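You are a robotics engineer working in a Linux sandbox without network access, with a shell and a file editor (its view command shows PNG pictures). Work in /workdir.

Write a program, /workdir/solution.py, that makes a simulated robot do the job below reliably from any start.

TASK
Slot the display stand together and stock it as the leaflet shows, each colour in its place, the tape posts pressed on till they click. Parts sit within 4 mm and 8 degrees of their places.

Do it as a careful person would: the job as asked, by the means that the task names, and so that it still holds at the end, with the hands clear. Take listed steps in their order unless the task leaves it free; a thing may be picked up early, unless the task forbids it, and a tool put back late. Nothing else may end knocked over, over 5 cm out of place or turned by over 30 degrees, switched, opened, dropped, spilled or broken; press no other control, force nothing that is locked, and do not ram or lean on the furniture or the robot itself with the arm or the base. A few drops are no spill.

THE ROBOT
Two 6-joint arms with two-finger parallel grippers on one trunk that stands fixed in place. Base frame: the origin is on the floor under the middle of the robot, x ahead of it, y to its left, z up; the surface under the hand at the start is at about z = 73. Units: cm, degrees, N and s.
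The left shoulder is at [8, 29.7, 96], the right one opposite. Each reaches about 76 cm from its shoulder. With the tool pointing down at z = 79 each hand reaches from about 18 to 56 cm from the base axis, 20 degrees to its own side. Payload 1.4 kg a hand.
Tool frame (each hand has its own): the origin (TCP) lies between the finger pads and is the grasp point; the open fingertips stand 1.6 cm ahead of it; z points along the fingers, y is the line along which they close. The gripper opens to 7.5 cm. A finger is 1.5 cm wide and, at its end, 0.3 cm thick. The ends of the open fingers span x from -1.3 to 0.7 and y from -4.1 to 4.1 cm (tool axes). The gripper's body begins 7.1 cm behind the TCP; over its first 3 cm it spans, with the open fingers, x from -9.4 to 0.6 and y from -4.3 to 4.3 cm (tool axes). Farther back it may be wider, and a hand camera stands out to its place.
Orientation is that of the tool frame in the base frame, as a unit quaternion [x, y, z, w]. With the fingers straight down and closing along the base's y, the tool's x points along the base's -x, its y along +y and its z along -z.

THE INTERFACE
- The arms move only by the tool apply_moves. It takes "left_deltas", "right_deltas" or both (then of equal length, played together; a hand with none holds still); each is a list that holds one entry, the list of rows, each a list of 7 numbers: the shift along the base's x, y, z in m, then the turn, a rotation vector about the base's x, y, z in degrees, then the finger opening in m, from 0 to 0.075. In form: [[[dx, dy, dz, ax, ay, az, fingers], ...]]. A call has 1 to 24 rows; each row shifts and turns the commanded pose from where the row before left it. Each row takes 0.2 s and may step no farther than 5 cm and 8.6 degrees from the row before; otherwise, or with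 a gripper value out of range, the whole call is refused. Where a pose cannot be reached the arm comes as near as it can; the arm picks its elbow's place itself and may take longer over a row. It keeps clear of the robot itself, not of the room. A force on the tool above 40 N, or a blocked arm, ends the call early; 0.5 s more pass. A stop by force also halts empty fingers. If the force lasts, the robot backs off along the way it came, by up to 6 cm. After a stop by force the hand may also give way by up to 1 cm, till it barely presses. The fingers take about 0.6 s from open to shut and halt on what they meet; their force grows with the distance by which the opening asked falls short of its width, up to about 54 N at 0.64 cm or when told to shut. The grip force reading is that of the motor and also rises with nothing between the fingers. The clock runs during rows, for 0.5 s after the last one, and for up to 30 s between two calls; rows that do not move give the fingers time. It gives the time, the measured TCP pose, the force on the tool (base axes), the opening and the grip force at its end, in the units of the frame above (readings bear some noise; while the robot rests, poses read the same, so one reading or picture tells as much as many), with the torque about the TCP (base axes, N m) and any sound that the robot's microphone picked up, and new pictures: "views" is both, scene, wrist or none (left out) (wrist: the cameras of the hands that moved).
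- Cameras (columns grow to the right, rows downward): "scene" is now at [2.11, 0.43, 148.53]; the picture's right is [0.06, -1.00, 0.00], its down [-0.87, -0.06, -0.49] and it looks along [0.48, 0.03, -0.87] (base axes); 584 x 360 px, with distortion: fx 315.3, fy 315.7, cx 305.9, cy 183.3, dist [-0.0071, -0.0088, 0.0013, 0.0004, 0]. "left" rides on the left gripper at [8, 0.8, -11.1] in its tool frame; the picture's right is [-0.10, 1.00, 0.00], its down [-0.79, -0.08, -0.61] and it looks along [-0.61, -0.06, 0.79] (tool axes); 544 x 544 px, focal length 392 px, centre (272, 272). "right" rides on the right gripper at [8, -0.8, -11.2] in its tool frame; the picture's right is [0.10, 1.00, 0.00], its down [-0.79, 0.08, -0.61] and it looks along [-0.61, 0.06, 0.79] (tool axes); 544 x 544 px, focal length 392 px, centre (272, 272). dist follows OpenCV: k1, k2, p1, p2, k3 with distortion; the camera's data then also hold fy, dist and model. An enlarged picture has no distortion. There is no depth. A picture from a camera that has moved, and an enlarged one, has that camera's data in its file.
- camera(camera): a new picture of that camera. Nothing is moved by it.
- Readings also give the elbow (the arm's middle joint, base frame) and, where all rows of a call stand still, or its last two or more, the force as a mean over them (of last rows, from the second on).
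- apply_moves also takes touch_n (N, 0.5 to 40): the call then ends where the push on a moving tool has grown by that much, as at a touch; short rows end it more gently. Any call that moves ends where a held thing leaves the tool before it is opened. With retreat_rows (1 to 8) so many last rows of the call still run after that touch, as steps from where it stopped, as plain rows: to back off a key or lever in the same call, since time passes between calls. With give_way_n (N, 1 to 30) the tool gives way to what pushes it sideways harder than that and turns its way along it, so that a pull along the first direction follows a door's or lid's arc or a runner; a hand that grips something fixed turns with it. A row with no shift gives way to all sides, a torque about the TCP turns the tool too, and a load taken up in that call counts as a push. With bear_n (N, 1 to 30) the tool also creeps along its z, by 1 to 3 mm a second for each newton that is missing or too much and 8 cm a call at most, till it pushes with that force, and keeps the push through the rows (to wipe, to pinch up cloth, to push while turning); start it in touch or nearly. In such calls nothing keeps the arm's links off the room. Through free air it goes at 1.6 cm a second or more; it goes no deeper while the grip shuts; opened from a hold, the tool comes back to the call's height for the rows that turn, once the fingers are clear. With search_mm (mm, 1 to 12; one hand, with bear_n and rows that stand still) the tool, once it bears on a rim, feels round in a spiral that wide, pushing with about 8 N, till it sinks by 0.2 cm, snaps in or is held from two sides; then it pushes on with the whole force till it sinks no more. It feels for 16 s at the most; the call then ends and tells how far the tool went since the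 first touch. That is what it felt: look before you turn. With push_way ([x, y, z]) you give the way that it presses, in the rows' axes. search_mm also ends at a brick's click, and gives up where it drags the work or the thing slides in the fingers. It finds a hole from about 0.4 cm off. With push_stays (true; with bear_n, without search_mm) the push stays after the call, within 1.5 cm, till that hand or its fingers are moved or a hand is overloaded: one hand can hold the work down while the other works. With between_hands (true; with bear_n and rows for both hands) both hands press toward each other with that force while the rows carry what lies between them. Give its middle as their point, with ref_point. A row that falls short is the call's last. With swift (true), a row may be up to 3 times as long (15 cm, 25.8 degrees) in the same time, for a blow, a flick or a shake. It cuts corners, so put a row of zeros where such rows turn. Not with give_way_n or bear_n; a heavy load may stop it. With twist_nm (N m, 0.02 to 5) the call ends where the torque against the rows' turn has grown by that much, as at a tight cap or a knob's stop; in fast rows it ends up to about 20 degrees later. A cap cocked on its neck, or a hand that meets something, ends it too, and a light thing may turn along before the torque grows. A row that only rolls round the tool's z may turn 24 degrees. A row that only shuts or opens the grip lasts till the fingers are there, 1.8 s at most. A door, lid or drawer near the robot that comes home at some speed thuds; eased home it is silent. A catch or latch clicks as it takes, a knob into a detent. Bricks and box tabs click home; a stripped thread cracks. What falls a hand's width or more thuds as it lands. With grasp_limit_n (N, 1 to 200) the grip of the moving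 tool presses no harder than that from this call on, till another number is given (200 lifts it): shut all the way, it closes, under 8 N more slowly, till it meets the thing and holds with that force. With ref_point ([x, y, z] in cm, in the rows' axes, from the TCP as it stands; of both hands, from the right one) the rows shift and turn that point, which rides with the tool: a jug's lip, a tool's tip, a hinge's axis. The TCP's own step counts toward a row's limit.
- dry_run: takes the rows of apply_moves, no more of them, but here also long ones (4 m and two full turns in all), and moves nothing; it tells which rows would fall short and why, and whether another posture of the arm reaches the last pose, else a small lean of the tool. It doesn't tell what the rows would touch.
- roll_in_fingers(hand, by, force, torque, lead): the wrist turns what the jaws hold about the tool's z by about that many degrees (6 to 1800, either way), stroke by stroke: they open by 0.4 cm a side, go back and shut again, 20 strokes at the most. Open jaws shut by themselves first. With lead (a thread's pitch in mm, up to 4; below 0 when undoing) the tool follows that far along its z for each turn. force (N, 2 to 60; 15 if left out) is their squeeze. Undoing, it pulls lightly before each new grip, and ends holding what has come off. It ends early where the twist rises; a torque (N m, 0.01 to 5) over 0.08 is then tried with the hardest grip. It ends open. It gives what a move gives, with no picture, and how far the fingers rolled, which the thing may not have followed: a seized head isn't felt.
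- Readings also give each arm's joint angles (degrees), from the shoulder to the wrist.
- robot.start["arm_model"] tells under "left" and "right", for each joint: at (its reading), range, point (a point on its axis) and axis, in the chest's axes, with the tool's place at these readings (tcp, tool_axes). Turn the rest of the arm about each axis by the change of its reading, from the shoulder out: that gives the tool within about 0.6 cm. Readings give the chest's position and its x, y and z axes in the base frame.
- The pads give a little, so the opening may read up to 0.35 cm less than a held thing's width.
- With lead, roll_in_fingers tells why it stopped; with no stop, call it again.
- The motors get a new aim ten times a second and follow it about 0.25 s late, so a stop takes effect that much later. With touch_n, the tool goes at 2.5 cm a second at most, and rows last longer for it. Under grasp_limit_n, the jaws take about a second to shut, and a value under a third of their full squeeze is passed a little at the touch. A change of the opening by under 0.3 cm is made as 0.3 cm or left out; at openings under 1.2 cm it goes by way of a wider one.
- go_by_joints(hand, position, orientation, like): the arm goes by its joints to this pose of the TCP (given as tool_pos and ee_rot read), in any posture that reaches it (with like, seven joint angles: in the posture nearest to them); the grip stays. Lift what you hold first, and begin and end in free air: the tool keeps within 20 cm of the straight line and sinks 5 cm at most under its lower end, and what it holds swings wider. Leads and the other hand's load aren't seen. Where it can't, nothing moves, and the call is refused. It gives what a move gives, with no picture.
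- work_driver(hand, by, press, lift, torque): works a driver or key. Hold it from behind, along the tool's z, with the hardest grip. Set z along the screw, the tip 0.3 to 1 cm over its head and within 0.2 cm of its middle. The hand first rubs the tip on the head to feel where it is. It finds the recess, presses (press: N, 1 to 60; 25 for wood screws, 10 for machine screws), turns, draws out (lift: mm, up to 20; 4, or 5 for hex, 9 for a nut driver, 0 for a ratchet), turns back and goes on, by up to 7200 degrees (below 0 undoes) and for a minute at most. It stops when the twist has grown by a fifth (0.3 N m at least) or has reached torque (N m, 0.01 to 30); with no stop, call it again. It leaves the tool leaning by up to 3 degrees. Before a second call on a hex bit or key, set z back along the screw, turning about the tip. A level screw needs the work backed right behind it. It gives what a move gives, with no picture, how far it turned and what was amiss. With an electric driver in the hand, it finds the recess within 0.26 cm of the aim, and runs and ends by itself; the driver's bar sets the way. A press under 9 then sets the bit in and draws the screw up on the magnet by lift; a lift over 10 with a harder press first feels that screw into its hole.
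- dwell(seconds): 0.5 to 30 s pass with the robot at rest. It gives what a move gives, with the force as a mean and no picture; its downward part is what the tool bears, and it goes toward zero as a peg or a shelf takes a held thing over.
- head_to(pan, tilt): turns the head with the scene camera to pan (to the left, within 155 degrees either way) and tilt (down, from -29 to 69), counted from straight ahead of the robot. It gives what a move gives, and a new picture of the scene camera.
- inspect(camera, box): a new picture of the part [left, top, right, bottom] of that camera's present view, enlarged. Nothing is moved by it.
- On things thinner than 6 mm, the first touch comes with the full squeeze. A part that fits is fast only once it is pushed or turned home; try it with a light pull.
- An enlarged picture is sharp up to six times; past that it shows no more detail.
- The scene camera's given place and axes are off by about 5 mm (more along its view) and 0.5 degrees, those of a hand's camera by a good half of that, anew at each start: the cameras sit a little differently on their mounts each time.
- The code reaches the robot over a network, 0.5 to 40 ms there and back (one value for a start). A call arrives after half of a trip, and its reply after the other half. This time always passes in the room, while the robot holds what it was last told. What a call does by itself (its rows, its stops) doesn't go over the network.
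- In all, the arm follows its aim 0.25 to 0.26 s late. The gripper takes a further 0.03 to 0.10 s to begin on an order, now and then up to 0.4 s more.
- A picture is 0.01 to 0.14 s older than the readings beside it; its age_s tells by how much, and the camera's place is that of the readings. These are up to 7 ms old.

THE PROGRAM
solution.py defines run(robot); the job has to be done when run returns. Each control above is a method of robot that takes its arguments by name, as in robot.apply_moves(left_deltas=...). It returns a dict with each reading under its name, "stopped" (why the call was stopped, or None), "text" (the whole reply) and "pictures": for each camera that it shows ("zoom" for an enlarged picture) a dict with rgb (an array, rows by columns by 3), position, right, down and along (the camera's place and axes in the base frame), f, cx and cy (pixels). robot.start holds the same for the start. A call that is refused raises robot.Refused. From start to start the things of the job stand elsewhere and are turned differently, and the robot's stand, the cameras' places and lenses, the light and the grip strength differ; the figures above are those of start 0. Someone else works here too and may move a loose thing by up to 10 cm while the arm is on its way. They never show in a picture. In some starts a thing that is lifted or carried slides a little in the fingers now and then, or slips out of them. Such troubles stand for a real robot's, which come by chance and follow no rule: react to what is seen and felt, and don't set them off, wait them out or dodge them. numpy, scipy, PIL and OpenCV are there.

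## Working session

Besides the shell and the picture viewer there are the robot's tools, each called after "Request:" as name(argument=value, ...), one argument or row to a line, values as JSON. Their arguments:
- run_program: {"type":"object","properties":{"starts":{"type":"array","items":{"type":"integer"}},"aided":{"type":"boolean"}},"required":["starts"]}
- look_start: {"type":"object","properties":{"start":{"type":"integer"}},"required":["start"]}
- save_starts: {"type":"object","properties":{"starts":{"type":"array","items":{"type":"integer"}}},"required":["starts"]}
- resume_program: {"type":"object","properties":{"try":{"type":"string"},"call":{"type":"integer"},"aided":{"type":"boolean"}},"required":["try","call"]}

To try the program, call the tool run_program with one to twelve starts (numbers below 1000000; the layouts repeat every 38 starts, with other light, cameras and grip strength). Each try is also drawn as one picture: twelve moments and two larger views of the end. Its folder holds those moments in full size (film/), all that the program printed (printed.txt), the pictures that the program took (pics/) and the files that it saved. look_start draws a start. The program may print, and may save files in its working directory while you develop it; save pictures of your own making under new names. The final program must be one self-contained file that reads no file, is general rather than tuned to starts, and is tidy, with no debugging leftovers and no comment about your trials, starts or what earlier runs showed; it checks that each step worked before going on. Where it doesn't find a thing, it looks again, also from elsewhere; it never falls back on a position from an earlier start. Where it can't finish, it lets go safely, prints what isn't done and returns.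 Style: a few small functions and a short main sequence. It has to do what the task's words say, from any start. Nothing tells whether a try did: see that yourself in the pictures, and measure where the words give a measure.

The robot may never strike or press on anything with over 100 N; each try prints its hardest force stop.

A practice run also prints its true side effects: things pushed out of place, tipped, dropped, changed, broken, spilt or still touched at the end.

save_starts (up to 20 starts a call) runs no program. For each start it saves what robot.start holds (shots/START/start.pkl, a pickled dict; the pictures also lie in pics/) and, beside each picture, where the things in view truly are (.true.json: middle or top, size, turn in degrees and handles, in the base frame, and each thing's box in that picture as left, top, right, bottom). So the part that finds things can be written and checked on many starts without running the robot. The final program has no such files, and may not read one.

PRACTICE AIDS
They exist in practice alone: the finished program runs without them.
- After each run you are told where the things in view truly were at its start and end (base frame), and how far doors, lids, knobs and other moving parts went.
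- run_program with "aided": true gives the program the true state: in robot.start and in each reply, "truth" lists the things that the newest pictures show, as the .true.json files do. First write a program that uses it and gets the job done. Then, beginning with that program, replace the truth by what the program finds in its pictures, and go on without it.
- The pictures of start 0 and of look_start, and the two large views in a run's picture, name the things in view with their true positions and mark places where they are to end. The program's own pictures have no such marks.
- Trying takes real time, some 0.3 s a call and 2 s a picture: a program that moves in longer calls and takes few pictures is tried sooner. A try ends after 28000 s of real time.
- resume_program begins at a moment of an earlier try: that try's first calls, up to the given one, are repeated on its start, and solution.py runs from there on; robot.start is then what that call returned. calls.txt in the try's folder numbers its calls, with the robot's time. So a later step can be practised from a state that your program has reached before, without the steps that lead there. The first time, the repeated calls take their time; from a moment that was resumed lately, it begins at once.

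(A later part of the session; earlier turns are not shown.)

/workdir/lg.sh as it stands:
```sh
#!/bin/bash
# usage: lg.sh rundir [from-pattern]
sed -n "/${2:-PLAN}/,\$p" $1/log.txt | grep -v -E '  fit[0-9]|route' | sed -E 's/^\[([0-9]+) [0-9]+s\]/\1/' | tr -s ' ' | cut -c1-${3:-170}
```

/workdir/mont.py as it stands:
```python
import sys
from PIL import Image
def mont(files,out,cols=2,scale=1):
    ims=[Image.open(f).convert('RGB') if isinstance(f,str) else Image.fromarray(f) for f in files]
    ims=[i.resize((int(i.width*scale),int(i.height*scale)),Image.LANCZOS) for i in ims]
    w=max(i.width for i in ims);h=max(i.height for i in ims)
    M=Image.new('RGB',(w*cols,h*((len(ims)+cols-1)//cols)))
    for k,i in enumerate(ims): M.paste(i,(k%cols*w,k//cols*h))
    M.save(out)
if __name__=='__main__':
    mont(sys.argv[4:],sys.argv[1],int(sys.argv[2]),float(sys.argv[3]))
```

Request:
run_program(
  starts=[6,9,10,11,12,13,15,16],
)

```text
start 6: the program ran to its end; ended at 813 s after 519 calls; force stops 0; side effects: none; picture: runs/043_start6/film.png
truly, at the start (base frame, cm): stand base middle [56.5, 9.5, 73.9], turned -90.0 degrees; stepped side middle [56.5, 37.9, 83.5], turned -87.0 degrees; stepped side middle [56.8, 32.9, 83.5], turned -87.0 degrees; header sign middle [56.5, 27.9, 76.4], turned 3.0 degrees; stand shelf middle [56.2, -16.0, 73.5], turned 0.0 degrees; stand shelf middle [53.2, -23.1, 73.5], turned 2.0 degrees; stand shelf middle [56.2, -8.0, 74.0], turned 0.0 degrees; washi tape roll middle [33.9, -13.1, 73.7], turned -92.0 degrees; flower stamp middle [41.7, 15.5, 74.2], turned -30.0 degrees; washi tape roll middle [36.0, 3.6, 73.7], turned 172.0 degrees; flower stamp middle [37.2, 38.0, 74.2], turned -41.0 degrees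; washi tape roll middle [34.3, -3.1, 73.7], turned -25.0 degrees; flower stamp middle [35.4, 20.0, 74.2], turned -177.0 degrees; glitter jar middle [42.2, 6.8, 74.9], turned -136.0 degrees; glitter jar middle [37.4, 31.4, 74.9], turned 160.0 degrees; glitter jar middle [34.9, 10.9, 74.9], turned -149.0 degrees
truly, at the end (base frame, cm): stand base middle [40.9, 9.7, 73.9], turned -90.0 degrees; stepped side middle [41.4, 19.2, 83.5], turned -90.0 degrees; stepped side middle [41.5, 0.2, 83.5], turned -90.0 degrees; header sign middle [56.5, 27.9, 76.4], turned 3.0 degrees; stand shelf middle [34.9, 9.6, 78.0], turned 90.0 degrees; stand shelf middle [47.9, -18.4, 74.5], turned 6.0 degrees; stand shelf middle [56.2, -8.0, 74.0], turned 0.0 degrees; washi tape roll middle [33.9, -13.1, 73.7], turned -92.0 degrees; flower stamp middle [41.9, 42.6, 74.2], turned 0.0 degrees; washi tape roll middle [33.9, -20.4, 73.7], turned -128.0 degrees; flower stamp middle [37.2, 38.0, 74.2], turned -41.0 degrees; washi tape roll middle [39.5, -16.7, 73.8], turned -26.0 degrees; flower stamp middle [32.9, 35.1, 74.2], turned 1.0 degrees; glitter jar middle [35.5, -26.2, 74.9], turned 95.0 degrees; glitter jar middle [37.4, 31.4, 74.9], turned 160.0 degrees; glitter jar middle [33.9, 42.3, 74.9], turned 61.0 degrees
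Stopped: can't find the pink shelf
Not done: pink shelf, yellow shelf, left post, middle post, right post, teal roll, pink roll, purple roll, red jar, gold jar, green jar, blue jar, orange stamp, black stamp, teal stamp, header

start 9: the program ran to its end; ended at 2120 s after 1218 calls; force stops 0; side effects: none; picture: runs/043_start9/film.png
truly, at the start (base frame, cm): stand base middle [56.0, 1.9, 73.9], turned -91.0 degrees; stepped side middle [64.0, 29.8, 83.5], turned -86.0 degrees; stepped side middle [64.3, 24.8, 83.5], turned -86.0 degrees; header sign middle [64.1, 19.8, 76.4], turned 4.0 degrees; stand shelf middle [56.2, -26.0, 73.5], turned 0.0 degrees; stand shelf middle [56.1, -34.6, 73.5], turned -3.0 degrees; stand shelf middle [56.2, -18.0, 74.0], turned 0.0 degrees; washi tape roll middle [33.3, -21.8, 73.7], turned -175.0 degrees; flower stamp middle [40.9, 7.9, 74.2], turned -38.0 degrees; washi tape roll middle [32.5, -14.3, 73.7], turned -64.0 degrees; flower stamp middle [44.5, 31.2, 74.2], turned -129.0 degrees; washi tape roll middle [35.9, -35.3, 73.7], turned 180.0 degrees; flower stamp middle [39.7, 15.5, 74.2], turned -179.0 degrees; glitter jar middle [40.0, -14.2, 74.9], turned 86.0 degrees; glitter jar middle [35.6, 5.6, 74.9], turned -5.0 degrees; glitter jar middle [39.2, 21.0, 74.9], turned -26.0 degrees
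truly, at the end (base frame, cm): stand base middle [41.0, 2.2, 73.9], turned -89.0 degrees; stepped side middle [41.4, 11.7, 83.5], turned -89.0 degrees; stepped side middle [41.7, -7.3, 83.5], turned -89.0 degrees; header sign middle [49.5, 2.4, 92.5], turned -89.0 degrees; stand shelf middle [35.0, 2.1, 78.0], turned 91.0 degrees; stand shelf middle [40.4, 2.2, 81.5], turned 91.0 degrees; stand shelf middle [45.6, 2.3, 85.5], turned 91.0 degrees; washi tape roll middle [45.6, 7.9, 86.2], turned -111.0 degrees; flower stamp middle [34.9, 7.7, 79.1], turned 1.0 degrees; washi tape roll middle [45.7, 2.3, 86.2], turned -48.0 degrees; flower stamp middle [35.1, 2.0, 79.1], turned -179.0 degrees; washi tape roll middle [45.7, -3.3, 86.2], turned 1.0 degrees; flower stamp middle [35.1, -3.6, 79.1], turned -90.0 degrees; glitter jar middle [40.3, 8.8, 83.3], turned 27.0 degrees; glitter jar middle [40.4, 4.4, 83.3], turned 175.0 degrees; glitter jar middle [40.4, 0.0, 83.3], turned -84.0 degrees
The stand is assembled and stocked.

start 10: the program ran to its end; ended at 999 s after 559 calls; force stops 0; side effects: none; picture: runs/043_start10/film.png
truly, at the start (base frame, cm): stand base middle [61.1, 3.6, 73.9], turned -88.0 degrees; stepped side middle [67.2, 34.6, 83.5], turned -95.0 degrees; stepped side middle [66.8, 29.6, 83.5], turned -95.0 degrees; header sign middle [65.8, 24.7, 76.4], turned -5.0 degrees; stand shelf middle [61.0, -20.7, 73.5], turned 2.0 degrees; stand shelf middle [58.0, -30.1, 73.5], turned -11.0 degrees; stand shelf middle [61.2, -13.0, 74.0], turned 0.0 degrees; washi tape roll middle [43.3, -16.6, 73.7], turned 89.0 degrees; flower stamp middle [42.8, 11.9, 74.2], turned -103.0 degrees; washi tape roll middle [41.5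, -32.5, 73.7], turned 88.0 degrees; flower stamp middle [49.6, 22.1, 74.2], turned -34.0 degrees; washi tape roll middle [41.2, -1.3, 73.7], turned -89.0 degrees; flower stamp middle [42.0, 18.5, 74.2], turned 0.0 degrees; glitter jar middle [42.3, -9.5, 74.9], turned 70.0 degrees; glitter jar middle [46.9, 34.4, 74.9], turned 17.0 degrees; glitter jar middle [44.5, 24.8, 74.9], turned 93.0 degrees
truly, at the end (base frame, cm): stand base middle [45.3, 3.6, 73.9], turned -89.0 degrees; stepped side middle [45.6, 13.1, 83.5], turned -89.0 degrees; stepped side middle [46.2, -5.9, 83.5], turned -89.0 degrees; header sign middle [65.8, 24.7, 76.4], turned -5.0 degrees; stand shelf middle [39.4, 3.4, 78.0], turned 92.0 degrees; stand shelf middle [44.6, 3.5, 81.5], turned 91.0 degrees; stand shelf middle [61.7, -13.2, 74.0], turned 0.0 degrees; washi tape roll middle [44.8, -20.8, 73.7], turned -150.0 degrees; flower stamp middle [43.3, 30.1, 74.2], turned -89.0 degrees; washi tape roll middle [41.5, -32.5, 73.7], turned 88.0 degrees; flower stamp middle [49.6, 22.1, 74.2], turned -34.0 degrees; washi tape roll middle [39.7, 21.5, 73.7], turned 16.0 degrees; flower stamp middle [41.6, 37.5, 74.2], turned 91.0 degrees; glitter jar middle [47.7, -36.5, 74.9], turned -31.0 degrees; glitter jar middle [46.9, 34.4, 74.9], turned 17.0 degrees; glitter jar middle [44.5, 24.8, 74.9], turned 93.0 degrees
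Stopped: no free way
Not done: yellow shelf, left post, middle post, right post, teal roll, pink roll, purple roll, red jar, gold jar, green jar, blue jar, orange stamp, black stamp, teal stamp, header

start 11: the program ran to its end; ended at 1811 s after 1039 calls; force stops 0; side effects: none; picture: runs/043_start11/film.png
truly, at the start (base frame, cm): stand base middle [51.5, -5.5, 73.9], turned -90.0 degrees; stepped side middle [58.0, 24.6, 83.5], turned -96.0 degrees; stepped side middle [57.4, 19.6, 83.5], turned -96.0 degrees; header sign middle [56.3, 14.7, 76.4], turned -6.0 degrees; stand shelf middle [51.2, -31.0, 73.5], turned 0.0 degrees; stand shelf middle [51.0, -40.9, 73.5], turned -7.0 degrees; stand shelf middle [51.2, -23.0, 74.0], turned 0.0 degrees; washi tape roll middle [35.8, -8.8, 73.7], turned 90.0 degrees; flower stamp middle [33.7, 4.2, 74.2], turned -128.0 degrees; washi tape roll middle [34.3, -33.3, 73.7], turned -124.0 degrees; flower stamp middle [28.9, 13.4, 74.2], turned -97.0 degrees; washi tape roll middle [29.5, -21.8, 73.7], turned 12.0 degrees; flower stamp middle [39.0, 25.7, 74.2], turned -34.0 degrees; glitter jar middle [33.6, -1.7, 74.9], turned 24.0 degrees; glitter jar middle [39.4, 16.9, 74.9], turned 157.0 degrees; glitter jar middle [29.8, -10.7, 74.9], turned -23.0 degrees
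truly, at the end (base frame, cm): stand base middle [44.5, -3.9, 73.9], turned -91.0 degrees; stepped side middle [45.1, 5.6, 83.5], turned -90.0 degrees; stepped side middle [45.0, -13.4, 83.5], turned -90.0 degrees; header sign middle [53.0, -3.9, 92.5], turned -91.0 degrees; stand shelf middle [38.5, -3.9, 78.0], turned 89.0 degrees; stand shelf middle [43.8, -3.9, 81.5], turned 90.0 degrees; stand shelf middle [49.1, -4.0, 85.5], turned 89.0 degrees; washi tape roll middle [49.2, 1.6, 86.2], turned 14.0 degrees; flower stamp middle [38.6, 1.7, 79.1], turned 90.0 degrees; washi tape roll middle [49.2, -4.0, 86.2], turned -20.0 degrees; flower stamp middle [38.5, -3.9, 79.1], turned 178.0 degrees; washi tape roll middle [49.0, -9.6, 86.2], turned -97.0 degrees; flower stamp middle [38.5, -9.5, 79.1], turned -91.0 degrees; glitter jar middle [43.9, 2.7, 83.3], turned 129.0 degrees; glitter jar middle [43.9, -1.7, 83.3], turned 141.0 degrees; glitter jar middle [43.9, -6.1, 83.3], turned 67.0 degrees
The stand is assembled and stocked.

start 12: the program ran to its end; ended at 1950 s after 1191 calls; force stops 0; side effects: none; picture: runs/043_start12/film.png
truly, at the start (base frame, cm): stand base middle [55.8, -5.9, 73.9], turned -87.0 degrees; stepped side middle [59.5, 22.1, 83.5], turned -100.0 degrees; stepped side middle [58.6, 17.2, 83.5], turned -100.0 degrees; header sign middle [57.3, 12.3, 76.4], turned -10.0 degrees; stand shelf middle [56.2, -31.0, 73.5], turned 0.0 degrees; stand shelf middle [52.6, -38.2, 73.5], turned -2.0 degrees; stand shelf middle [56.2, -23.0, 74.0], turned 0.0 degrees; washi tape roll middle [35.5, -26.4, 73.7], turned 3.0 degrees; flower stamp middle [34.7, -19.0, 74.2], turned 77.0 degrees; washi tape roll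 middle [35.1, -43.2, 73.7], turned 45.0 degrees; flower stamp middle [38.5, 10.7, 74.2], turned 16.0 degrees; washi tape roll middle [36.8, -35.8, 73.7], turned -93.0 degrees; flower stamp middle [42.1, 20.4, 74.2], turned 46.0 degrees; glitter jar middle [34.3, 22.0, 74.9], turned -59.0 degrees; glitter jar middle [39.6, 28.8, 74.9], turned -8.0 degrees; glitter jar middle [35.0, -12.5, 74.9], turned -38.0 degrees
truly, at the end (base frame, cm): stand base middle [41.5, -6.5, 73.9], turned -91.0 degrees; stepped side middle [42.3, 3.0, 83.5], turned -91.0 degrees; stepped side middle [41.9, -16.0, 83.5], turned -91.0 degrees; header sign middle [57.1, 12.3, 76.4], turned -10.0 degrees; stand shelf middle [35.5, -6.3, 78.0], turned 89.0 degrees; stand shelf middle [40.9, -6.4, 81.5], turned 89.0 degrees; stand shelf middle [46.1, -6.6, 85.5], turned 89.0 degrees; washi tape roll middle [46.3, -0.9, 86.2], turned 151.0 degrees; flower stamp middle [35.7, -0.7, 79.1], turned -1.0 degrees; washi tape roll middle [46.1, -6.7, 86.2], turned -136.0 degrees; flower stamp middle [35.6, -6.3, 79.1], turned 90.0 degrees; washi tape roll middle [46.0, -12.2, 86.2], turned 70.0 degrees; flower stamp middle [35.4, -11.9, 79.1], turned 88.0 degrees; glitter jar middle [41.0, 0.1, 83.3], turned -121.0 degrees; glitter jar middle [41.0, -4.2, 83.3], turned 81.0 degrees; glitter jar middle [40.8, -8.7, 83.3], turned 9.0 degrees
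Stopped: can't find the header
Not done: header

start 13: the program ran to its end; ended at 1888 s after 1105 calls; force stops 0; side effects: none; picture: runs/043_start13/film.png
truly, at the start (base frame, cm): stand base middle [50.0, 4.4, 73.9], turned -91.0 degrees; stepped side middle [51.1, 32.3, 83.5], turned -78.0 degrees; stepped side middle [52.1, 27.4, 83.5], turned -78.0 degrees; header sign middle [52.6, 22.4, 76.4], turned 12.0 degrees; stand shelf middle [51.2, -21.0, 73.5], turned 0.0 degrees; stand shelf middle [50.9, -29.7, 73.5], turned 6.0 degrees; stand shelf middle [50.2, -13.3, 74.0], turned -1.0 degrees; washi tape roll middle [34.1, -13.6, 73.7], turned 149.0 degrees; flower stamp middle [33.7, 13.3, 74.2], turned -8.0 degrees; washi tape roll middle [30.9, -26.6, 73.7], turned 173.0 degrees; flower stamp middle [37.9, 25.0, 74.2], turned 20.0 degrees; washi tape roll middle [35.9, -6.5, 73.7], turned 175.0 degrees; flower stamp middle [34.4, 18.8, 74.2], turned -26.0 degrees; glitter jar middle [29.1, 19.0, 74.9], turned 27.0 degrees; glitter jar middle [34.4, 30.8, 74.9], turned 93.0 degrees; glitter jar middle [29.2, -7.2, 74.9], turned -121.0 degrees
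truly, at the end (base frame, cm): stand base middle [43.9, 3.6, 73.9], turned -85.0 degrees; stepped side middle [43.7, 13.2, 83.5], turned -86.0 degrees; stepped side middle [45.2, -5.8, 83.5], turned -86.0 degrees; header sign middle [52.3, 4.3, 92.5], turned -86.0 degrees; stand shelf middle [37.9, 3.2, 78.0], turned 94.0 degrees; stand shelf middle [43.2, 3.6, 81.5], turned 94.0 degrees; stand shelf middle [48.5, 4.0, 85.5], turned 95.0 degrees; washi tape roll middle [48.1, 9.5, 86.2], turned 33.0 degrees; flower stamp middle [37.5, 8.7, 79.1], turned 94.0 degrees; washi tape roll middle [48.5, 4.0, 86.2], turned 161.0 degrees; flower stamp middle [37.9, 3.1, 79.1], turned 94.0 degrees; washi tape roll middle [48.9, -1.6, 86.2], turned 153.0 degrees; flower stamp middle [38.3, -2.4, 79.1], turned -177.0 degrees; glitter jar middle [42.7, 10.1, 83.3], turned 16.0 degrees; glitter jar middle [43.0, 5.7, 83.3], turned 8.0 degrees; glitter jar middle [43.4, 1.4, 83.3], turned -12.0 degrees
The stand is assembled and stocked.

start 15: the program ran to its end; ended at 769 s after 463 calls; force stops 0; side effects: none; picture: runs/043_start15/film.png
truly, at the start (base frame, cm): stand base middle [51.5, 4.5, 73.9], turned -90.0 degrees; stepped side middle [53.0, 32.9, 83.5], turned -83.0 degrees; stepped side middle [53.6, 27.9, 83.5], turned -83.0 degrees; header sign middle [53.6, 22.9, 76.4], turned 7.0 degrees; stand shelf middle [51.2, -21.0, 73.5], turned 0.0 degrees; stand shelf middle [50.7, -29.6, 73.5], turned -3.0 degrees; stand shelf middle [51.2, -13.0, 74.0], turned 0.0 degrees; washi tape roll middle [27.8, -30.8, 73.7], turned -87.0 degrees; flower stamp middle [30.2, 16.2, 74.2], turned -137.0 degrees; washi tape roll middle [34.6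, -13.2, 73.7], turned -141.0 degrees; flower stamp middle [36.8, 29.4, 74.2], turned -108.0 degrees; washi tape roll middle [36.6, -4.5, 73.7], turned 75.0 degrees; flower stamp middle [37.4, 10.5, 74.2], turned 51.0 degrees; glitter jar middle [30.4, 29.0, 74.9], turned -59.0 degrees; glitter jar middle [31.9, 36.9, 74.9], turned 140.0 degrees; glitter jar middle [38.1, 4.0, 74.9], turned 78.0 degrees
truly, at the end (base frame, cm): stand base middle [48.0, 7.1, 73.9], turned -84.0 degrees; stepped side middle [47.7, 17.1, 83.5], turned -84.0 degrees; stepped side middle [49.6, -2.3, 83.5], turned -84.0 degrees; header sign middle [53.6, 22.9, 76.4], turned 7.0 degrees; stand shelf middle [51.9, -21.1, 73.5], turned 0.0 degrees; stand shelf middle [50.7, -29.6, 73.5], turned -3.0 degrees; stand shelf middle [51.2, -13.0, 74.0], turned 0.0 degrees; washi tape roll middle [27.8, -30.8, 73.7], turned -87.0 degrees; flower stamp middle [30.2, 16.2, 74.2], turned -137.0 degrees; washi tape roll middle [34.4, -35.4, 73.7], turned -170.0 degrees; flower stamp middle [36.8, 29.4, 74.2], turned -108.0 degrees; washi tape roll middle [34.7, -20.9, 73.7], turned 120.0 degrees; flower stamp middle [37.4, 37.6, 74.2], turned -180.0 degrees; glitter jar middle [30.4, 29.0, 74.9], turned -59.0 degrees; glitter jar middle [31.9, 36.9, 74.9], turned 140.0 degrees; glitter jar middle [43.1, 37.9, 74.9], turned 63.0 degrees
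Stopped: can't make out the stand
Not done: white shelf, pink shelf, yellow shelf, left post, middle post, right post, teal roll, pink roll, purple roll, red jar, gold jar, green jar, blue jar, orange stamp, black stamp, teal stamp, header

start 16: the program ran to its end; ended at 2078 s after 1223 calls; force stops 0; side effects: none; picture: runs/043_start16/film.png
truly, at the start (base frame, cm): stand base middle [61.3, -11.3, 73.9], turned -92.0 degrees; stepped side middle [66.8, 19.4, 83.5], turned -95.0 degrees; stepped side middle [66.3, 14.4, 83.5], turned -95.0 degrees; header sign middle [65.3, 9.5, 76.4], turned -5.0 degrees; stand shelf middle [61.2, -36.0, 73.5], turned 0.0 degrees; stand shelf middle [61.2, -44.0, 73.5], turned 0.0 degrees; stand shelf middle [60.8, -29.3, 74.0], turned 0.0 degrees; washi tape roll middle [44.4, -34.1, 73.7], turned -7.0 degrees; flower stamp middle [45.8, -17.2, 74.2], turned -51.0 degrees; washi tape roll middle [41.9, -48.2, 73.7], turned 15.0 degrees; flower stamp middle [46.5, 12.7, 74.2], turned 71.0 degrees; washi tape roll middle [41.9, -26.9, 73.7], turned 112.0 degrees; flower stamp middle [49.7, 6.3, 74.2], turned 85.0 degrees; glitter jar middle [39.8, 7.8, 74.9], turned 33.0 degrees; glitter jar middle [43.1, 20.4, 74.9], turned -88.0 degrees; glitter jar middle [39.9, -3.9, 74.9], turned 10.0 degrees
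truly, at the end (base frame, cm): stand base middle [44.3, -8.4, 73.9], turned -84.0 degrees; stepped side middle [43.9, 1.1, 83.5], turned -84.0 degrees; stepped side middle [45.8, -17.8, 83.5], turned -85.0 degrees; header sign middle [52.7, -7.6, 92.5], turned -84.0 degrees; stand shelf middle [38.4, -9.0, 78.0], turned 96.0 degrees; stand shelf middle [43.7, -8.5, 81.5], turned 96.0 degrees; stand shelf middle [48.9, -8.0, 85.5], turned 96.0 degrees; washi tape roll middle [48.4, -2.5, 86.2], turned 106.0 degrees; flower stamp middle [37.9, -3.4, 79.1], turned -84.0 degrees; washi tape roll middle [49.0, -8.0, 86.2], turned 126.0 degrees; flower stamp middle [38.4, -9.0, 79.1], turned 95.0 degrees; washi tape roll middle [49.5, -13.6, 86.2], turned -107.0 degrees; flower stamp middle [39.0, -14.6, 79.1], turned 95.0 degrees; glitter jar middle [43.1, -1.9, 83.3], turned 83.0 degrees; glitter jar middle [43.5, -6.2, 83.3], turned -113.0 degrees; glitter jar middle [43.9, -10.7, 83.3], turned 75.0 degrees
The stand is assembled and stocked.
```

```bash
cd /workdir; cp -r src bak/src_043; python3 st.py 043 | sed 's/ stock [0-9.]*//' | cut -c1-210
```

```text
start10 557 calls 710s: aside7 draw@189 risi lesi whsh pish@362:1/4 yesh 
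   434 ! mount no free way
   yesh 
   461 ! mount no free way
   yesh 
   488 ! mount no free way
   yesh 
   513 ! mount no free way
   yesh 
   539 ! mount no free way
  
start11 1039 calls 1301s: aside3 draw@105 risi lesi whsh pish@275:1/4 yesh lepo mipo ripo tero piro puro reja goja grja blja orst blst test he@968:1/6
start12 1191 calls 1499s: aside6 draw@191 risi lesi whsh@315:1/4 pish@380:1/4 yesh@436:1/4 lepo mipo ripo tero piro puro reja goja grja blja orst blst test he 
   1132 STOP stopped in row 10 (left hand): the held thing left the tool
   1132 ! mount stopped in row 10 (left hand): the held thing left the tool
   1147 look 9s LOST header
   he 
   1147 ! mount can't find the header
   1158 look 9s LOST header
   he 
   1158 ! mount can't find the header
   1169 look 7s LOST header
   he 
   1169 ! mount can't find the header
   1180 look 7s LOST header
   he 
   1180 ! mount can't find the header
   1191 look 7s LOST header
  
start13 1105 calls 1435s: 
   122 look 11s middle post [ 1.2 -0.7 0. ]
   aside5 draw@151 risi lesi whsh pish yesh@378:2/7 lepo mipo ripo tero piro puro reja goja grja blja orst blst test he@1027:1/8
start15 461 calls 633s: aside4 draw@139 risi lesi whsh@258:4/17 
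   415 ! mount can't see the white shelf over the stand
   whsh 
   440 ! mount can't see the white shelf over the stand
   450 ! look_round can't make out the stand
  
start16 1223 calls 1572s: 
   186 look 11s blue jar [ 2.7 -1.2 0. ]
   aside8 draw@227 risi lesi 
   325 ! mount out of reach
   lesi 
   348 ! mount out of reach
   lesi whsh@395:1/5 pish yesh lepo mipo ripo tero piro puro reja goja grja blja orst blst test he@1142:1/9
start6 519 calls 629s: aside9 draw@252 risi@274:1/6 lesi whsh pish 
   461 STOP stopped in row 7 (right hand): the held thing left the tool
   461 ! mount stopped in row 7 (right hand): the held thing left the tool
   475 look 8s purple roll [-0.1 0.4 0. ] red jar [-0.5 -0.2 0. ] LOST pink shelf
   pish 
   475 ! mount can't find the pink shelf
   486 look 6s LOST pink shelf
   pish 
   486 ! mount can't find the pink shelf
   497 look 7s LOST pink shelf
   pish 
   497 ! mount can't find the pink shelf
   508 look 7s LOST pink shelf
   pish 
   508 ! mount can't find the pink shelf
   519 look 6s LOST pink shelf
  
start9 1218 calls 1590s: aside6 draw@172 risi lesi whsh pish yesh lepo mipo ripo tero piro puro reja goja grja blja 
   946 ! mount can't see the blue jar over the stand
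   blja 
   971 ! mount can't see the blue jar over the stand
   blja orst blst test he@1139:1/8
```

```bash
cd /workdir; sed -n '/mount pink shelf/,/LOST/p' runs/043_start6/log.txt | cut -c1-200 | head -24; grep -A12 '^461 ' runs/043_start6/text.txt | cut -c1-420 | grep -v -E 'elbow|moment|left_'; echo; sed -n '/mount header/,/LOST/p' runs/043_start12/log.txt | cut -c1-200 | head -14;  grep -A22 '^1132 ' runs/043_start12/text.txt | cut -c1-300 | grep -v -E 'elbow|moment|right_|chest'
```

```text
[448 581s] > mount pink shelf
[448 581s] > pick pink shelf
[448 581s]   route right [[38.0, -25.0, 86.0], [53.0, -23.0, 77.0]] short -0.1 0.2s
[451 584s]   fit79 sight 0.1s m=0.96 m0=0.00 n=387 [-0.03 -0.17 -0.15 -0.3  -0.04 -0.11]
[451 584s]   fit80 look_at 0.0s m=1.00 m0=1.00 n=225 [ 0.01  0.01 -0.01  0.    0.    0.07]
[460 589s] < pick right worth 1.06 lean 25 width 4.92
[460 589s] > fit_in right
[460 592s]   route right [[37.0, -25.0, 88.0], [29.0, -3.0, 95.0], [39.0, 9.0, 86.0]] short -0.1 3.5s
[461 594s] STOP apply_moves stopped in row 7 (right hand): the held thing left the tool; the commanded pose is now the measured one
[461 594s] ! fit_in Trouble stopped in row 7 (right hand): the held thing left the tool; the commanded pose is now the measured one
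[461 594s] ! mount Trouble stopped in row 7 (right hand): the held thing left the tool; the commanded pose is now the measured one
[461 594s] > back_off
[463 595s]   route right [[15.0, -53.0, 98.0]] short -0.1 0.0s
[466 597s]   fit81 refit_stand 0.4s m=0.91 m0=0.93 n=1686 [ 0. -0.  0.  0.  0.  0.] [-0.   -0.   -0.01 -0.21 -0.24  0.04] [-0.03  0.03 -0.01 -0.01 -0.2   0.07] [-0.04 -0.01  0.03  0.04 -0.14  0.1 ]
[475 603s] look 8s purple roll [-0.1  0.4  0. ] red jar [-0.5 -0.2  0. ] LOST pink shelf stock 0.00
[475 603s] > mount pink shelf
[475 603s] ! mount Trouble can't find the pink shelf
[475 603s] > back_off
[477 604s]   fit82 refit_stand 0.3s m=0.91 m0=0.93 n=1686 [-0. -0.  0.  0.  0. -0.] [ 0.   -0.   -0.01 -0.21 -0.25  0.04] [-0.03  0.03 -0.01 -0.02 -0.18  0.07] [-0.04 -0.01  0.03  0.05 -0.13  0.11]
[486 609s] look 6s LOST pink shelf stock 0.00
[486 609s] > mount pink shelf
[486 609s] ! mount Trouble can't find the pink shelf
[486 609s] > back_off
[488 610s]   fit83 refit_stand 0.4s m=0.91 m0=0.93 n=1687 [ 0.  0.  0.  0.  0. -0.] [ 0.   -0.   -0.01 -0.21 -0.25  0.04] [-0.03  0.03 -0.01 -0.02 -0.19  0.07] [-0.04 -0.01  0.03  0.05 -0.13  0.11]
461 apply_moves {'right_deltas': [[[-0.011, 0.0069, -0.0102, 0.0789, 1.8093, 0.2368, 0.0], [-0.016, -0.0025, 0.0164, -0.0007, 0.0059, -0.0, 0.0], [-0.0171, -0.0027, 0.0149, -0.0007, 0.0065, -0.0, 0.0], [-0.018, -0.0029, 0.0133, -0.0008, 0.0069, -0.0, 0.0], [-0.0188, -0.003, 0.0116, -0.0009, 0.0073, -0.0, 0.0], [-0.0195, -0.0031, 0.0098, -0.001, 0.0076, -0.0, 0.0], [-0.02, -0.0032, 0.008, -0.001, 0.0079, -0.0, 0.0], [
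 clock: 796.1
right_tool_pos: [43.25, -24.15, 86.86]
right_ee_rot: [-0.021, 0.975, 0.008, 0.222]
right_wrist_force: [0.1, 0.4, -0.7]

[1120 1450s] > mount header
[1120 1450s] > pick header
[1120 1450s]   route left [[43.0, 16.0, 85.0], [50.0, 13.0, 82.0]] short -0.1 0.1s
[1124 1454s]   fit200 sight 0.1s m=0.90 m0=0.80 n=190 [ 0.01  0.13  0.03 -0.39 -0.32  0.34]
[1124 1454s]   fit201 look_at 0.0s m=0.91 m0=0.91 n=79 [ 0.27 -0.08 -0.04  0.    0.   -0.09]
[1132 1459s] STOP apply_moves stopped in row 10 (left hand): the held thing left the tool; the commanded pose is now the measured one
[1132 1459s] ! pick Trouble stopped in row 10 (left hand): the held thing left the tool; the commanded pose is now the measured one
[1132 1459s] ! mount Trouble stopped in row 10 (left hand): the held thing left the tool; the commanded pose is now the measured one
[1132 1459s] > back_off
[1134 1460s]   route left [[14.0, 54.0, 98.0]] short -0.1 0.0s
[1138 1464s]   fit202 refit_stand 0.8s m=0.89 m0=0.84 n=2590 [-0.    0.    0.    0.    0.   -0.01] [ 0.05 -0.   -0.01  0.02 -0.2   0.  ] [ 0.05  0.   -0.01 -0.04 -0.16  0.02] [ 0.01  0.02  0.06  0.02 
[1147 1469s] look 9s LOST header stock 0.12
[1147 1469s] > mount header
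[1147 1469s] ! mount Trouble can't find the header
1132 apply_moves {'left_deltas': [[[-0.0047, 0.0022, 0.0018, 0.0002, 0.9472, 0.3576, 0.0], [-0.0001, 0.0, 0.0045, -0.0001, -0.0012, -0.0001, 0.0], [-0.0001, 0.0, 0.0045, -0.0005, -0.0011, -0.0, 0.0], [-0.0001, 0.0, 0.0045, -0.0005, -0.0011, -0.0, 0.0], [-0.0001, 0.0, 0.0045, -0.0005, -0.0011, -0.0, 
 clock: 1929.3
left_tool_pos: [50.53, 13.37, 82.23]
left_ee_rot: [0.104, 0.854, -0.029, 0.508]
left_wrist_force: [0.9, -0.8, -0.2]
left_grip_width: 0.0
left_finger_force: 43.3
left_joint angles: [24.5, 30.0, 0.0, 130.7, -41.2, 102.6, 3.4]
left joints allow a turn about the tool's z of: [120.0, -110.0]
head pan, tilt: [-0.1, 56.1]
stopped in row 10 (left hand): the held thing left the tool; the commanded pose is now the measured one
```

```bash
cd /workdir; ls runs/043_start6/ runs/043_start6/film | head -60 | tr '\n' ' '; ls runs/043_start6/pics | tail -24 | tr '\n' ' '; python3 - <<'EOF'
import glob,os
fs=sorted(glob.glob('/workdir/runs/043_start6/pics/*zoom.png'))[-6:]
os.system('python3 mont.py pics/a.png 3 0.7 '+' '.join(fs))
EOF
```

```text
runs/043_start6/: calls.txt ck109.pkl ck130.pkl ck158.pkl ck185.pkl ck208.pkl ck233.pkl ck252.pkl ck274.pkl ck339.pkl ck37.pkl ck393.pkl ck448.pkl ck475.pkl ck486.pkl ck497.pkl ck508.pkl ck519.pkl ck63.pkl ck85.pkl film film.png fit log.txt pics printed.txt solution.py text.txt  runs/043_start6/film: 00_0s.png 01_42s.png 02_84s.png 03_110s.png 04_145s.png 05_189s.png 06_259s.png 07_328s.png 08_410s.png 09_508s.png 10_671s.png 11_813s.png 553_zoom.json 553_zoom.png 554_zoom.json 554_zoom.png 555_zoom.json 555_zoom.png 556_zoom.json 556_zoom.png 557_zoom.json 557_zoom.png 558_zoom.json 558_zoom.png 559_zoom.json 559_zoom.png 560_zoom.json 560_zoom.png 561_zoom.json 561_zoom.png 562_zoom.json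 562_zoom.png 563_zoom.json 563_zoom.png 564_zoom.json 564_zoom.png 
```

View /workdir/pics/a.png

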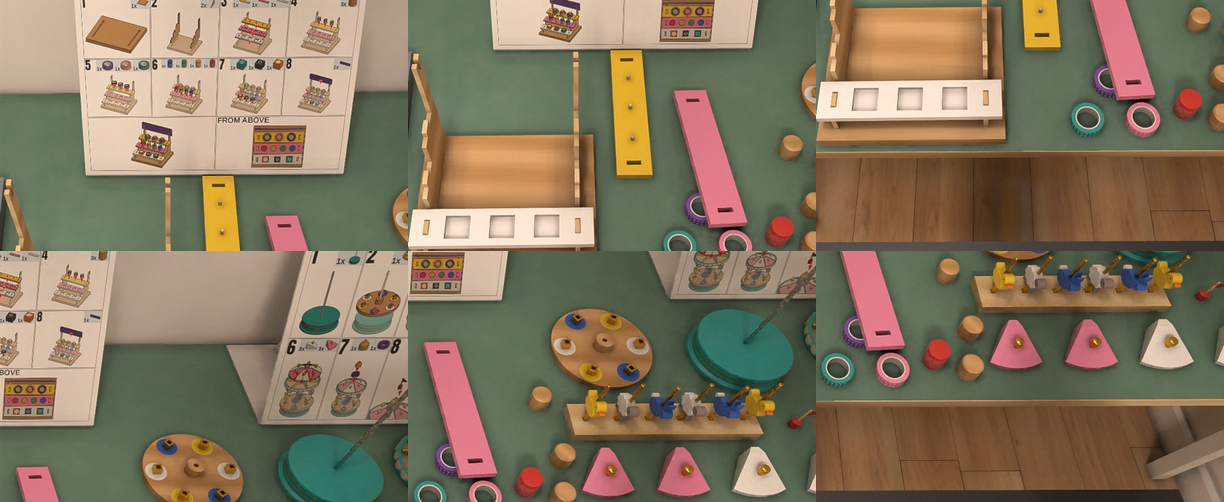

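```bash
cd /workdir
sed -n '/mount yellow shelf/,$p' runs/043_start10/log.txt | grep -v ' fit[0-9]' | cut -c1-200 | head -22; echo;  sed -n '/mount yellow shelf/,/mount left post/p' runs/042_start7/log.txt | grep -E 'route|pick|Trouble|gauge' | cut -c1-160 | head -34; echo; sed -n '/mount left side/,/mount white/p' runs/043_start16/log.txt | grep -v ' fit[0-9]' | cut -c1-200 | head -20
```

```text
[425 569s] > mount yellow shelf
[425 569s] > pick yellow shelf
[425 569s]   route right [[60.0, -13.0, 78.0]] short -0.1 0.0s
[434 575s] < pick right worth 0.98 lean 45 width 4.9
[434 575s] > fit_in right
[434 578s]   route right [[45.0, -18.0, 93.0], [43.0, -2.0, 103.0], [49.0, 2.0, 89.0]] short 2.8 3.2s
[434 578s] ! fit_in Trouble no free way
[434 578s] ! mount Trouble no free way
[434 578s] > back_off
[435 580s]   route right [[45.0, -18.0, 90.0], [18.0, -53.0, 98.0]] short -0.1 0.1s
[439 587s] look 7s stock 0.00
[439 587s] > mount yellow shelf
[439 587s]   route right [[46.0, -18.0, 88.0], [60.0, -13.0, 79.0]] short -0.1 0.1s
[450 597s] > pick yellow shelf
[450 597s]   route right [[60.0, -13.0, 78.0]] short -0.1 0.1s
[461 603s] < pick right worth 0.98 lean 45 width 4.9
[461 603s] > fit_in right
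[461 606s]   route right [[46.0, -18.0, 94.0], [43.0, -2.0, 103.0], [49.0, 2.0, 89.0]] short 2.5 2.8s
[461 606s] ! fit_in Trouble no free way
[461 606s] ! mount Trouble no free way
[461 606s] > back_off
[462 609s]   route right [[54.0, -15.0, 86.0], [18.0, -53.0, 98.0]] short 0.3 0.6s

[440 444s] > pick yellow shelf
[440 444s]   route right [[60.0, -22.0, 78.0]] short 0.1 0.1s
[449 451s] < pick right worth 0.87 lean 35 width 4.9
[449 453s]   route right [[45.0, -25.0, 94.0], [50.0, -8.0, 97.0], [50.0, -8.0, 89.0]] short 2.7 1.8s
[449 453s] ! fit_in Trouble no free way
[449 453s] ! mount Trouble no free way
[450 455s]   route right [[53.0, -23.0, 86.0], [16.0, -55.0, 98.0]] short 0.2 0.2s
[457 466s]   route right [[53.0, -23.0, 82.0], [60.0, -22.0, 79.0]] short 0.2 0.2s
[467 476s] > pick yellow shelf
[467 476s]   route right [[60.0, -23.0, 78.0]] short -0.1 0.0s
[473 480s] < pick right worth 0.88 lean 40 width 4.87
[473 482s]   route right [[53.0, -23.0, 93.0], [43.0, -11.0, 103.0], [50.0, -8.0, 89.0]] short 2.8 2.1s
[473 482s] ! fit_in Trouble no free way
[473 482s] ! mount Trouble no free way
[474 484s]   route right [[53.0, -23.0, 86.0], [16.0, -55.0, 98.0]] short -0.1 0.1s
[481 491s]   route right [[53.0, -23.0, 82.0], [60.0, -22.0, 79.0]] short -0.1 0.1s
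[493 502s] > pick yellow shelf
[493 502s]   route right [[60.0, -22.0, 78.0]] short -0.1 0.0s
[502 508s] < pick right worth 0.88 lean 35 width 4.9
[502 509s]   route right [[46.0, -24.0, 94.0], [36.0, -15.0, 92.0], [49.0, -8.0, 89.0]] short 2.7 1.8s
[502 509s] ! fit_in Trouble no free way
[502 509s] ! mount Trouble no free way
[503 512s]   route right [[16.0, -55.0, 98.0]] short 0.6 0.2s
[509 518s]   route right [[54.0, -23.0, 82.0], [60.0, -22.0, 79.0]] short 0.2 0.3s
[518 527s] > pick yellow shelf
[518 527s]   route right [[60.0, -22.0, 78.0]] short -0.1 0.0s
[527 532s] < pick right worth 0.88 lean 35 width 4.9
[527 534s]   route right [[60.0, -22.0, 93.0], [36.0, -15.0, 104.0], [49.0, -8.0, 89.0]] short 2.3 1.9s
[530 539s]   route left [[29.0, 6.0, 99.0], [40.0, -5.0, 96.0]] short -0.1 0.1s
[536 545s]   fit94 gauge 0.5s m=0.92 m0=0.91 n=1194 [-0.22 -0.16 -0.19  0.4   0.05 -0.33] [-0.01 -0.    0.    0.    0.    0.18] [-0.02 -0.01  0.01 -0.05  0.13  
[536 545s] < gauge 3 #94 m0.92 [[-0.51, -0.02, 2.8], [-0.4, -0.02, 3.06]] rot [ 0.6  0.6 -0.4] slid [-0.   0.1 -0.1] right side[ 0.  -0.   0.1] left side[-0.   
[542 550s]   fit95 gauge 0.6s m=0.92 m0=0.88 n=1186 [-0.04 -0.29 -0.01  0.07 -0.22 -0.25] [-0.02  0.    0.    0.    0.    0.15] [-0.01 -0.   -0.02  0.01  0.08  
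[542 550s] < gauge 3 #95 m0.92 [[-0.22, 0.17, 1.29], [-0.35, 0.15, 1.68]] rot [1.1 0.5 0.4] slid [-0.   0.1 -0.1] right side[-0.   0.   0.1] left side[-0. -0.  
[548 555s]   fit96 gauge 0.6s m=0.92 m0=0.90 n=1170 [ 0.03 -0.31  0.04  0.03 -0.39 -0.23] [-0.03  0.01  0.    0.    0.    0.11] [-0.01 -0.01 -0.02 -0.03  0.03  

[302 432s] > mount left side
[302 432s] > pick left side
[302 432s]   route left [[60.0, 20.0, 86.0]] short -0.1 0.0s
[315 441s] < pick left worth 0.97 lean 45 width 0.5
[315 441s] > fit_in left
[315 442s]   route left [[59.0, 21.0, 92.0], [43.0, 2.0, 86.0], [43.0, 2.0, 82.0]] short 0.0 0.5s
[318 446s]   route right [[40.0, -14.0, 93.0]] short -0.1 0.0s
[323 452s] < gauge 3 #56 m0.81 [[0.0, 0.41, 2.54], [0.01, 0.28, 3.07]] rot [ 1.1 -2.1 -0.5] slid [-0.  -0.1  0.1] 
[325 453s] ! fit_in Trouble out of reach
[325 453s] ! mount Trouble out of reach
[325 453s] > back_off
[326 453s]   route left [[31.0, 10.0, 91.0], [15.0, 53.0, 98.0]] short -0.1 0.1s
[328 458s]   route right [[14.0, -55.0, 98.0]] short -0.1 0.0s
[334 465s] look 12s stock 0.00
[334 465s] > mount left side
[334 465s] > fit_in left
[334 465s]   route left [[31.0, 11.0, 91.0], [43.0, 2.0, 82.0]] short -0.1 0.1s
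[336 470s]   route right [[40.0, -14.0, 93.0]] short -0.1 0.0s
[341 476s] < gauge 3 #58 m0.88 [[0.45, -0.16, 3.35], [0.44, -0.23, 4.04]] rot [-0.2 -3.  -0.3] slid [ 0.  -0.1  0.2] 
[344 479s] < aim 2 [[0.23, -0.31, 1.86], [0.2, -0.25, 2.48]]
```

```bash
cd /workdir; grep -A14 '^325 ' runs/043_start16/text.txt | cut -c1-900 | grep -v -E 'elbow|moment|right_|chest'; grep -A30 '^324 ' runs/043_start16/text.txt | grep -m1 'left_joint'; grep -h 'out of reach' runs/04[23]*/text.txt | cut -c1-250
```

```text
325 apply_moves {'left_deltas': [[[0.0032, -0.0093, 0.0256, -0.4391, -3.3406, -2.4713, 0.0], [0.0, 0.0, 0.0, 0.0, 0.0, 0.0, 0.0], [0.0005, 0.0019, -0.0198, 0.1278, 3.0484, 1.305, 0.0], [0.0009, 0.0008, -0.0013, -0.1404, 0.3089, 0.2933, 0.0], [0.0009, 0.0009, -0.0013, -0.1412, 0.309, 0.2953, 0.0], [0.0009, 0.0009, -0.0013, -0.142, 0.3091, 0.2972, 0.0], [0.0009, 0.0009, -0.0013, -0.1428, 0.3092, 0.2991, 0.0], [0.0, 0.0, 0.0, 0.0, 0.0, 0.0, 0.0]]]} 
 clock: 569.0
left_tool_pos: [42.87, 0.96, 81.81]
left_ee_rot: [-0.017, 0.922, 0.026, 0.386]
left_wrist_force: [4.2, -4.1, -1.2]
left_grip_width: 0.5
left_finger_force: 58.9
left_joint angles: [46.9, 34.3, 0.0, 105.9, 7.6, 124.1, 38.9]
left hand out of reach, approached as far as the arm can: row 1 (row 1: the arm would meet the other arm; short by 0.6 cm and 1.0 degrees)
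left_joint angles: [46.4, 34.4, 0.0, 105.5, 9.2, 123.8, 39.4]
left hand out of reach, approached as far as the arm can: row 1 (row 1: the arm would meet the other arm; short by 0.6 cm and 1.0 degrees)
left hand out of reach, approached as far as the arm can: row 1 (row 1: the arm would meet the other arm; short by 0.3 cm and 1.0 degrees)
```

```bash
cd /workdir; ./lg.sh runs/043_start15 'mount white shelf' 215 | head -64 | sed 's/right side/R/;s/left side/L/'
```

```text
258 > mount white shelf
258 > pick white shelf
268 < pick right worth 1.12 lean 10 width 4.91
268 > fit_in right
275 < gauge 3 #48 m0.88 [[-1.03, -0.46, 2.4], [-1.0, -0.66, 2.71]] rot [ 1. 0.2 -0.1] slid [0.1 0.1 0.1] R[0.1 0.1 0.1] L[ 0.1 -3. 0.3]
278 < aim 2 [[-0.01, 0.33, 1.38], [-0.19, 0.13, 1.77]]
281 < gauge 3 #49 m0.90 [[-0.26, 0.42, 1.41], [-0.48, 0.21, 1.69]] rot [1. 0.1 0.8] slid [0.1 0.1 0.1] R[0. 0.2 0.3] L[ 0.1 -3.1 0.2]
282 < aim 1 [[0.08, 0.24, 1.63], [0.03, 0.03, 1.97]]
286 < gauge 3 #50 m0.90 [[-0.12, -0.02, 0.93], [-0.16, -0.22, 1.0]] rot [0.2 0.4 0.1] slid [0.1 0.1 0.1] R[0. 0.1 0.1] L[ 0. -3.2 0.2]
287 < bear_down 1 F=0.0 [[-0.11, 0.0, 0.71], [-0.17, -0.2, 0.81]]
290 < gauge 3 #51 m0.90 [[-0.12, 0.0, 0.63], [-0.13, -0.22, 0.99]] rot [1.3 0.6 0.2] slid [ 0.1 0.1 -0.7] R[0. 0.4 0.3] L[ 0.1 -3.1 0.3]
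291 < bear_down 1 F=0.0 [[-0.15, -0.07, 0.31], [-0.17, -0.29, 0.68]]
294 < gauge 3 #52 m0.89 [[-0.07, 0.02, 0.01], [-0.14, -0.21, 0.98]] rot [3. 0.4 0.2] slid [ 0.1 0.2 -2.4] R[0. 0.3 0.2] L[ 0.1 -3. 0.2]
295 < bear_down 1 F=0.0 [[-0.13, 0.02, 0.07], [-0.22, -0.2, 0.87]]
298 < gauge 3 #53 m0.90 [[-0.04, 0.01, -0.0], [-0.1, -0.22, 0.96]] rot [2.9 0.6 0.1] slid [ 0.1 0.2 -2.6] R[0.1 0.6 0.3] L[ 0.1 -2.6 0.4]
300 < bear_down 2 F=1.4 [[0.01, 0.08, 0.14], [0.02, -0.14, 0.91]]
303 < gauge 3 #54 m0.90 [[-0.01, 0.04, 0.01], [0.07, -0.2, 0.96]] rot [ 2.9 0.6 -0.1] slid [ 0.1 0.2 -3.3] R[0.1 1.3 0.2] L[ 0.1 -1.9 0.3]
305 < bear_down 2 F=2.0 [[-0.01, -0.11, 0.17], [-0.04, -0.33, 0.79]]
308 < gauge 3 #55 m0.90 [[-0.04, 0.02, 0.02], [-0.11, -0.18, 0.97]] rot [2.9 0.5 0.4] slid [ 0.1 0.2 -4.3] R[0. 1.6 0.1] L[ 0. -1.4 0.2]
310 < bear_down 2 F=2.6 [[0.02, -0.11, 0.19], [0.16, -0.29, 0.8]]
313 < gauge 3 #56 m0.89 [[-0.04, 0.03, 0.01], [0.2, -0.18, 0.94]] rot [ 3. 0.1 -0.4] slid [ 0.2 0.2 -5.3] R[0. 3.2 0.2] L[ 0.1 -0.2 0.3]
316 < aim 2 [[0.01, 0.16, 1.48], [0.05, -0.04, 1.81]]
319 < gauge 3 #57 m0.88 [[-0.1, 0.18, 1.46], [-0.16, 0.02, 1.75]] rot [1. 0. 0.2] slid [ 0.2 0.2 -5.3] R[0. 3.4 0.2] L[0.1 0.1 0.1]
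320 < aim 1 [[0.02, 0.11, 1.36], [-0.01, -0.05, 1.75]]
324 < gauge 3 #58 m0.88 [[-0.1, -0.09, 0.86], [-0.15, -0.25, 0.99]] rot [0.5 1. 0.1] slid [ 0.2 0.2 -5.1] R[0. 3.3 0.2] L[0.1 0.1 0.3]
325 < bear_down 1 F=0.0 [[-0.13, -0.06, 0.64], [-0.19, -0.22, 0.76]]
328 < gauge 3 #59 m0.89 [[-0.11, -0.06, 0.49], [-0.17, -0.24, 1.0]] rot [1.6 0.9 0.2] slid [ 0.2 0.2 -6.3] R[0. 3.5 0.3] L[0.1 0. 0.3]
329 < bear_down 1 F=0.0 [[-0.11, -0.1, 0.3], [-0.15, -0.28, 0.79]]
332 < gauge 3 #60 m0.88 [[-0.09, -0.03, 0.01], [-0.17, -0.24, 1.0]] rot [3. 1. 0.3] slid [ 0.2 0.2 -7.6] R[0.1 3.5 0.4] L[ 0. -0. 0.3]
333 < bear_down 1 F=0.0 [[-0.17, -0.06, 0.12], [-0.27, -0.26, 0.89]]
336 < gauge 3 #61 m0.87 [[-0.1, -0.03, 0.03], [-0.14, -0.24, 1.0]] rot [2.9 1.3 0.2] slid [ 0.2 0.2 -8.1] R[0.1 3.6 0.4] L[0. 0. 0.3]
338 < bear_down 2 F=1.4 [[-0.13, -0.02, 0.14], [-0.06, -0.22, 0.89]]
341 < gauge 3 #62 m0.87 [[-0.07, -0.03, 0.03], [0.07, -0.24, 0.96]] rot [ 2.9 1.3 -0.2] slid [ 0.2 0.2 -8.6] R[0. 3.6 0.5] L[ 0.1 -0.1 0.3]
343 < bear_down 2 F=2.0 [[-0.0, -0.1, 0.19], [-0.0, -0.3, 0.83]]
346 < gauge 3 #63 m0.87 [[-0.08, -0.02, 0.05], [-0.12, -0.28, 0.99]] rot [2.9 1.3 0.3] slid [ 0.2 0.2 -9.5] R[0. 3.8 0.5] L[ 0.1 -0.5 0.1]
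348 < bear_down 2 F=2.6 [[-0.01, 0.12, 0.24], [0.19, -0.12, 0.83]]
351 < gauge 3 #64 m0.86 [[-0.03, -0.01, 0.03], [0.17, -0.25, 0.99]] rot [ 2.9 1. -0.5] slid [ 0.2 0.3 -10.7] R[0. 3.7 0.5] L[ 0.1 -0.5 0.2]
354 < aim 2 [[0.19, 0.32, 1.5], [0.16, 0.1, 2.01]]
357 < gauge 3 #65 m0.83 [[-0.01, 0.38, 1.51], [-0.09, 0.18, 1.85]] rot [1.3 0.1 0.4] slid [ 0.2 0.2 -10.7] R[-0. 3.6 0.6] L[0.1 0.1 0.2]
362 < aim 5 [[0.02, 0.18, 1.44], [0.15, -0.02, 1.76]]
366 < gauge 3 #66 m0.85 [[-0.11, 0.01, 0.72], [0.02, -0.18, 0.98]] rot [ 1. 0.7 -0.2] slid [ 0.2 0.3 -11.1] R[0. 3.4 0.3] L[0.1 0.1 0.1]
367 < bear_down 1 F=0.0 [[-0.15, 0.01, 0.36], [-0.06, -0.18, 0.58]]
370 < gauge 3 #67 m0.86 [[-0.09, 0.04, 0.08], [0.03, -0.17, 0.95]] rot [ 2.9 0.7 -0.3] slid [ 0.3 0.3 -13. ] R[0. 3.5 0.1] L[ 0. -0.1 0.7]
371 < bear_down 1 F=0.0 [[-0.2, 0.01, 0.06], [-0.11, -0.2, 0.89]]
374 < gauge 3 #68 m0.87 [[-0.09, 0.03, 0.08], [0.03, -0.18, 0.95]] rot [ 3. 0.6 -0.3] slid [ 0.3 0.3 -13. ] R[-0. 3.5 0.1] L[ 0. -0.1 0.7]
376 < bear_down 2 F=1.4 [[-0.11, 0.02, 0.2], [-0.02, -0.19, 0.89]]
379 < gauge 3 #69 m0.86 [[-0.1, 0.01, 0.08], [0.02, -0.21, 0.96]] rot [ 2.9 0.8 -0.2] slid [ 0.3 0.3 -13.3] R[-0. 3.6 0.3] L[ 0. -0.1 0.5]
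381 < bear_down 2 F=2.0 [[0.08, 0.07, 0.21], [0.17, -0.15, 0.88]]
384 < gauge 3 #70 m0.86 [[-0.03, 0.02, 0.11], [0.05, -0.26, 0.96]] rot [ 3. 0.7 -0.2] slid [ 0.3 0.3 -14.3] R[-0. 3.9 0.3] L[0.1 0.1 0.2]
386 < bear_down 2 F=2.6 [[-0.08, -0.13, 0.26], [-0.05, -0.41, 0.77]]
389 < gauge 3 #71 m0.83 [[-0.05, 0.11, 0.19], [-0.14, -0.38, 0.98]] rot [3.1 0.6 0.1] slid [ 0.3 0.5 -15.5] R[-0.2 5.1 0.6] L[0. 0.8 0.3]
392 < aim 2 [[-0.19, 0.16, 1.23], [-0.11, -0.31, 1.34]]
395 < gauge 3 #74 m0.73 [[-0.26, 0.7, 1.47], [-0.45, -0.69, 0.91]] rot [ 1.2 3.2 -0.7] slid [-0.1 0.6 -8.1] R[-1.1 8.4 5.2] L[0.2 2.9 1.7]
411 < aim 16 [[-0.19, 0.54, 0.37], [-0.36, -0.84, -0.21]]
415 ! fit_in Trouble can't see the white shelf over the stand
415 ! mount Trouble can't see the white shelf over the stand
415 > back_off
426 look 15s stock 0.00
426 > mount white shelf
426 > fit_in right
434 < gauge 3 #82 m0.75 [[-5.32, -3.79, -2.5], [-3.6, -3.71, -2.89]] rot [-1. 4.6 -4.7] slid [ 0.2 0.6 -14.1] R[-0. -0.3 0.1] L[ 0. 0.2 -0.3]
437 < aim 2 [[-1.29, -0.24, -1.1], [-0.87, -0.11, -1.38]]
440 ! fit_in Trouble can't see the white shelf over the stand
440 ! mount Trouble can't see the white shelf over the stand
```

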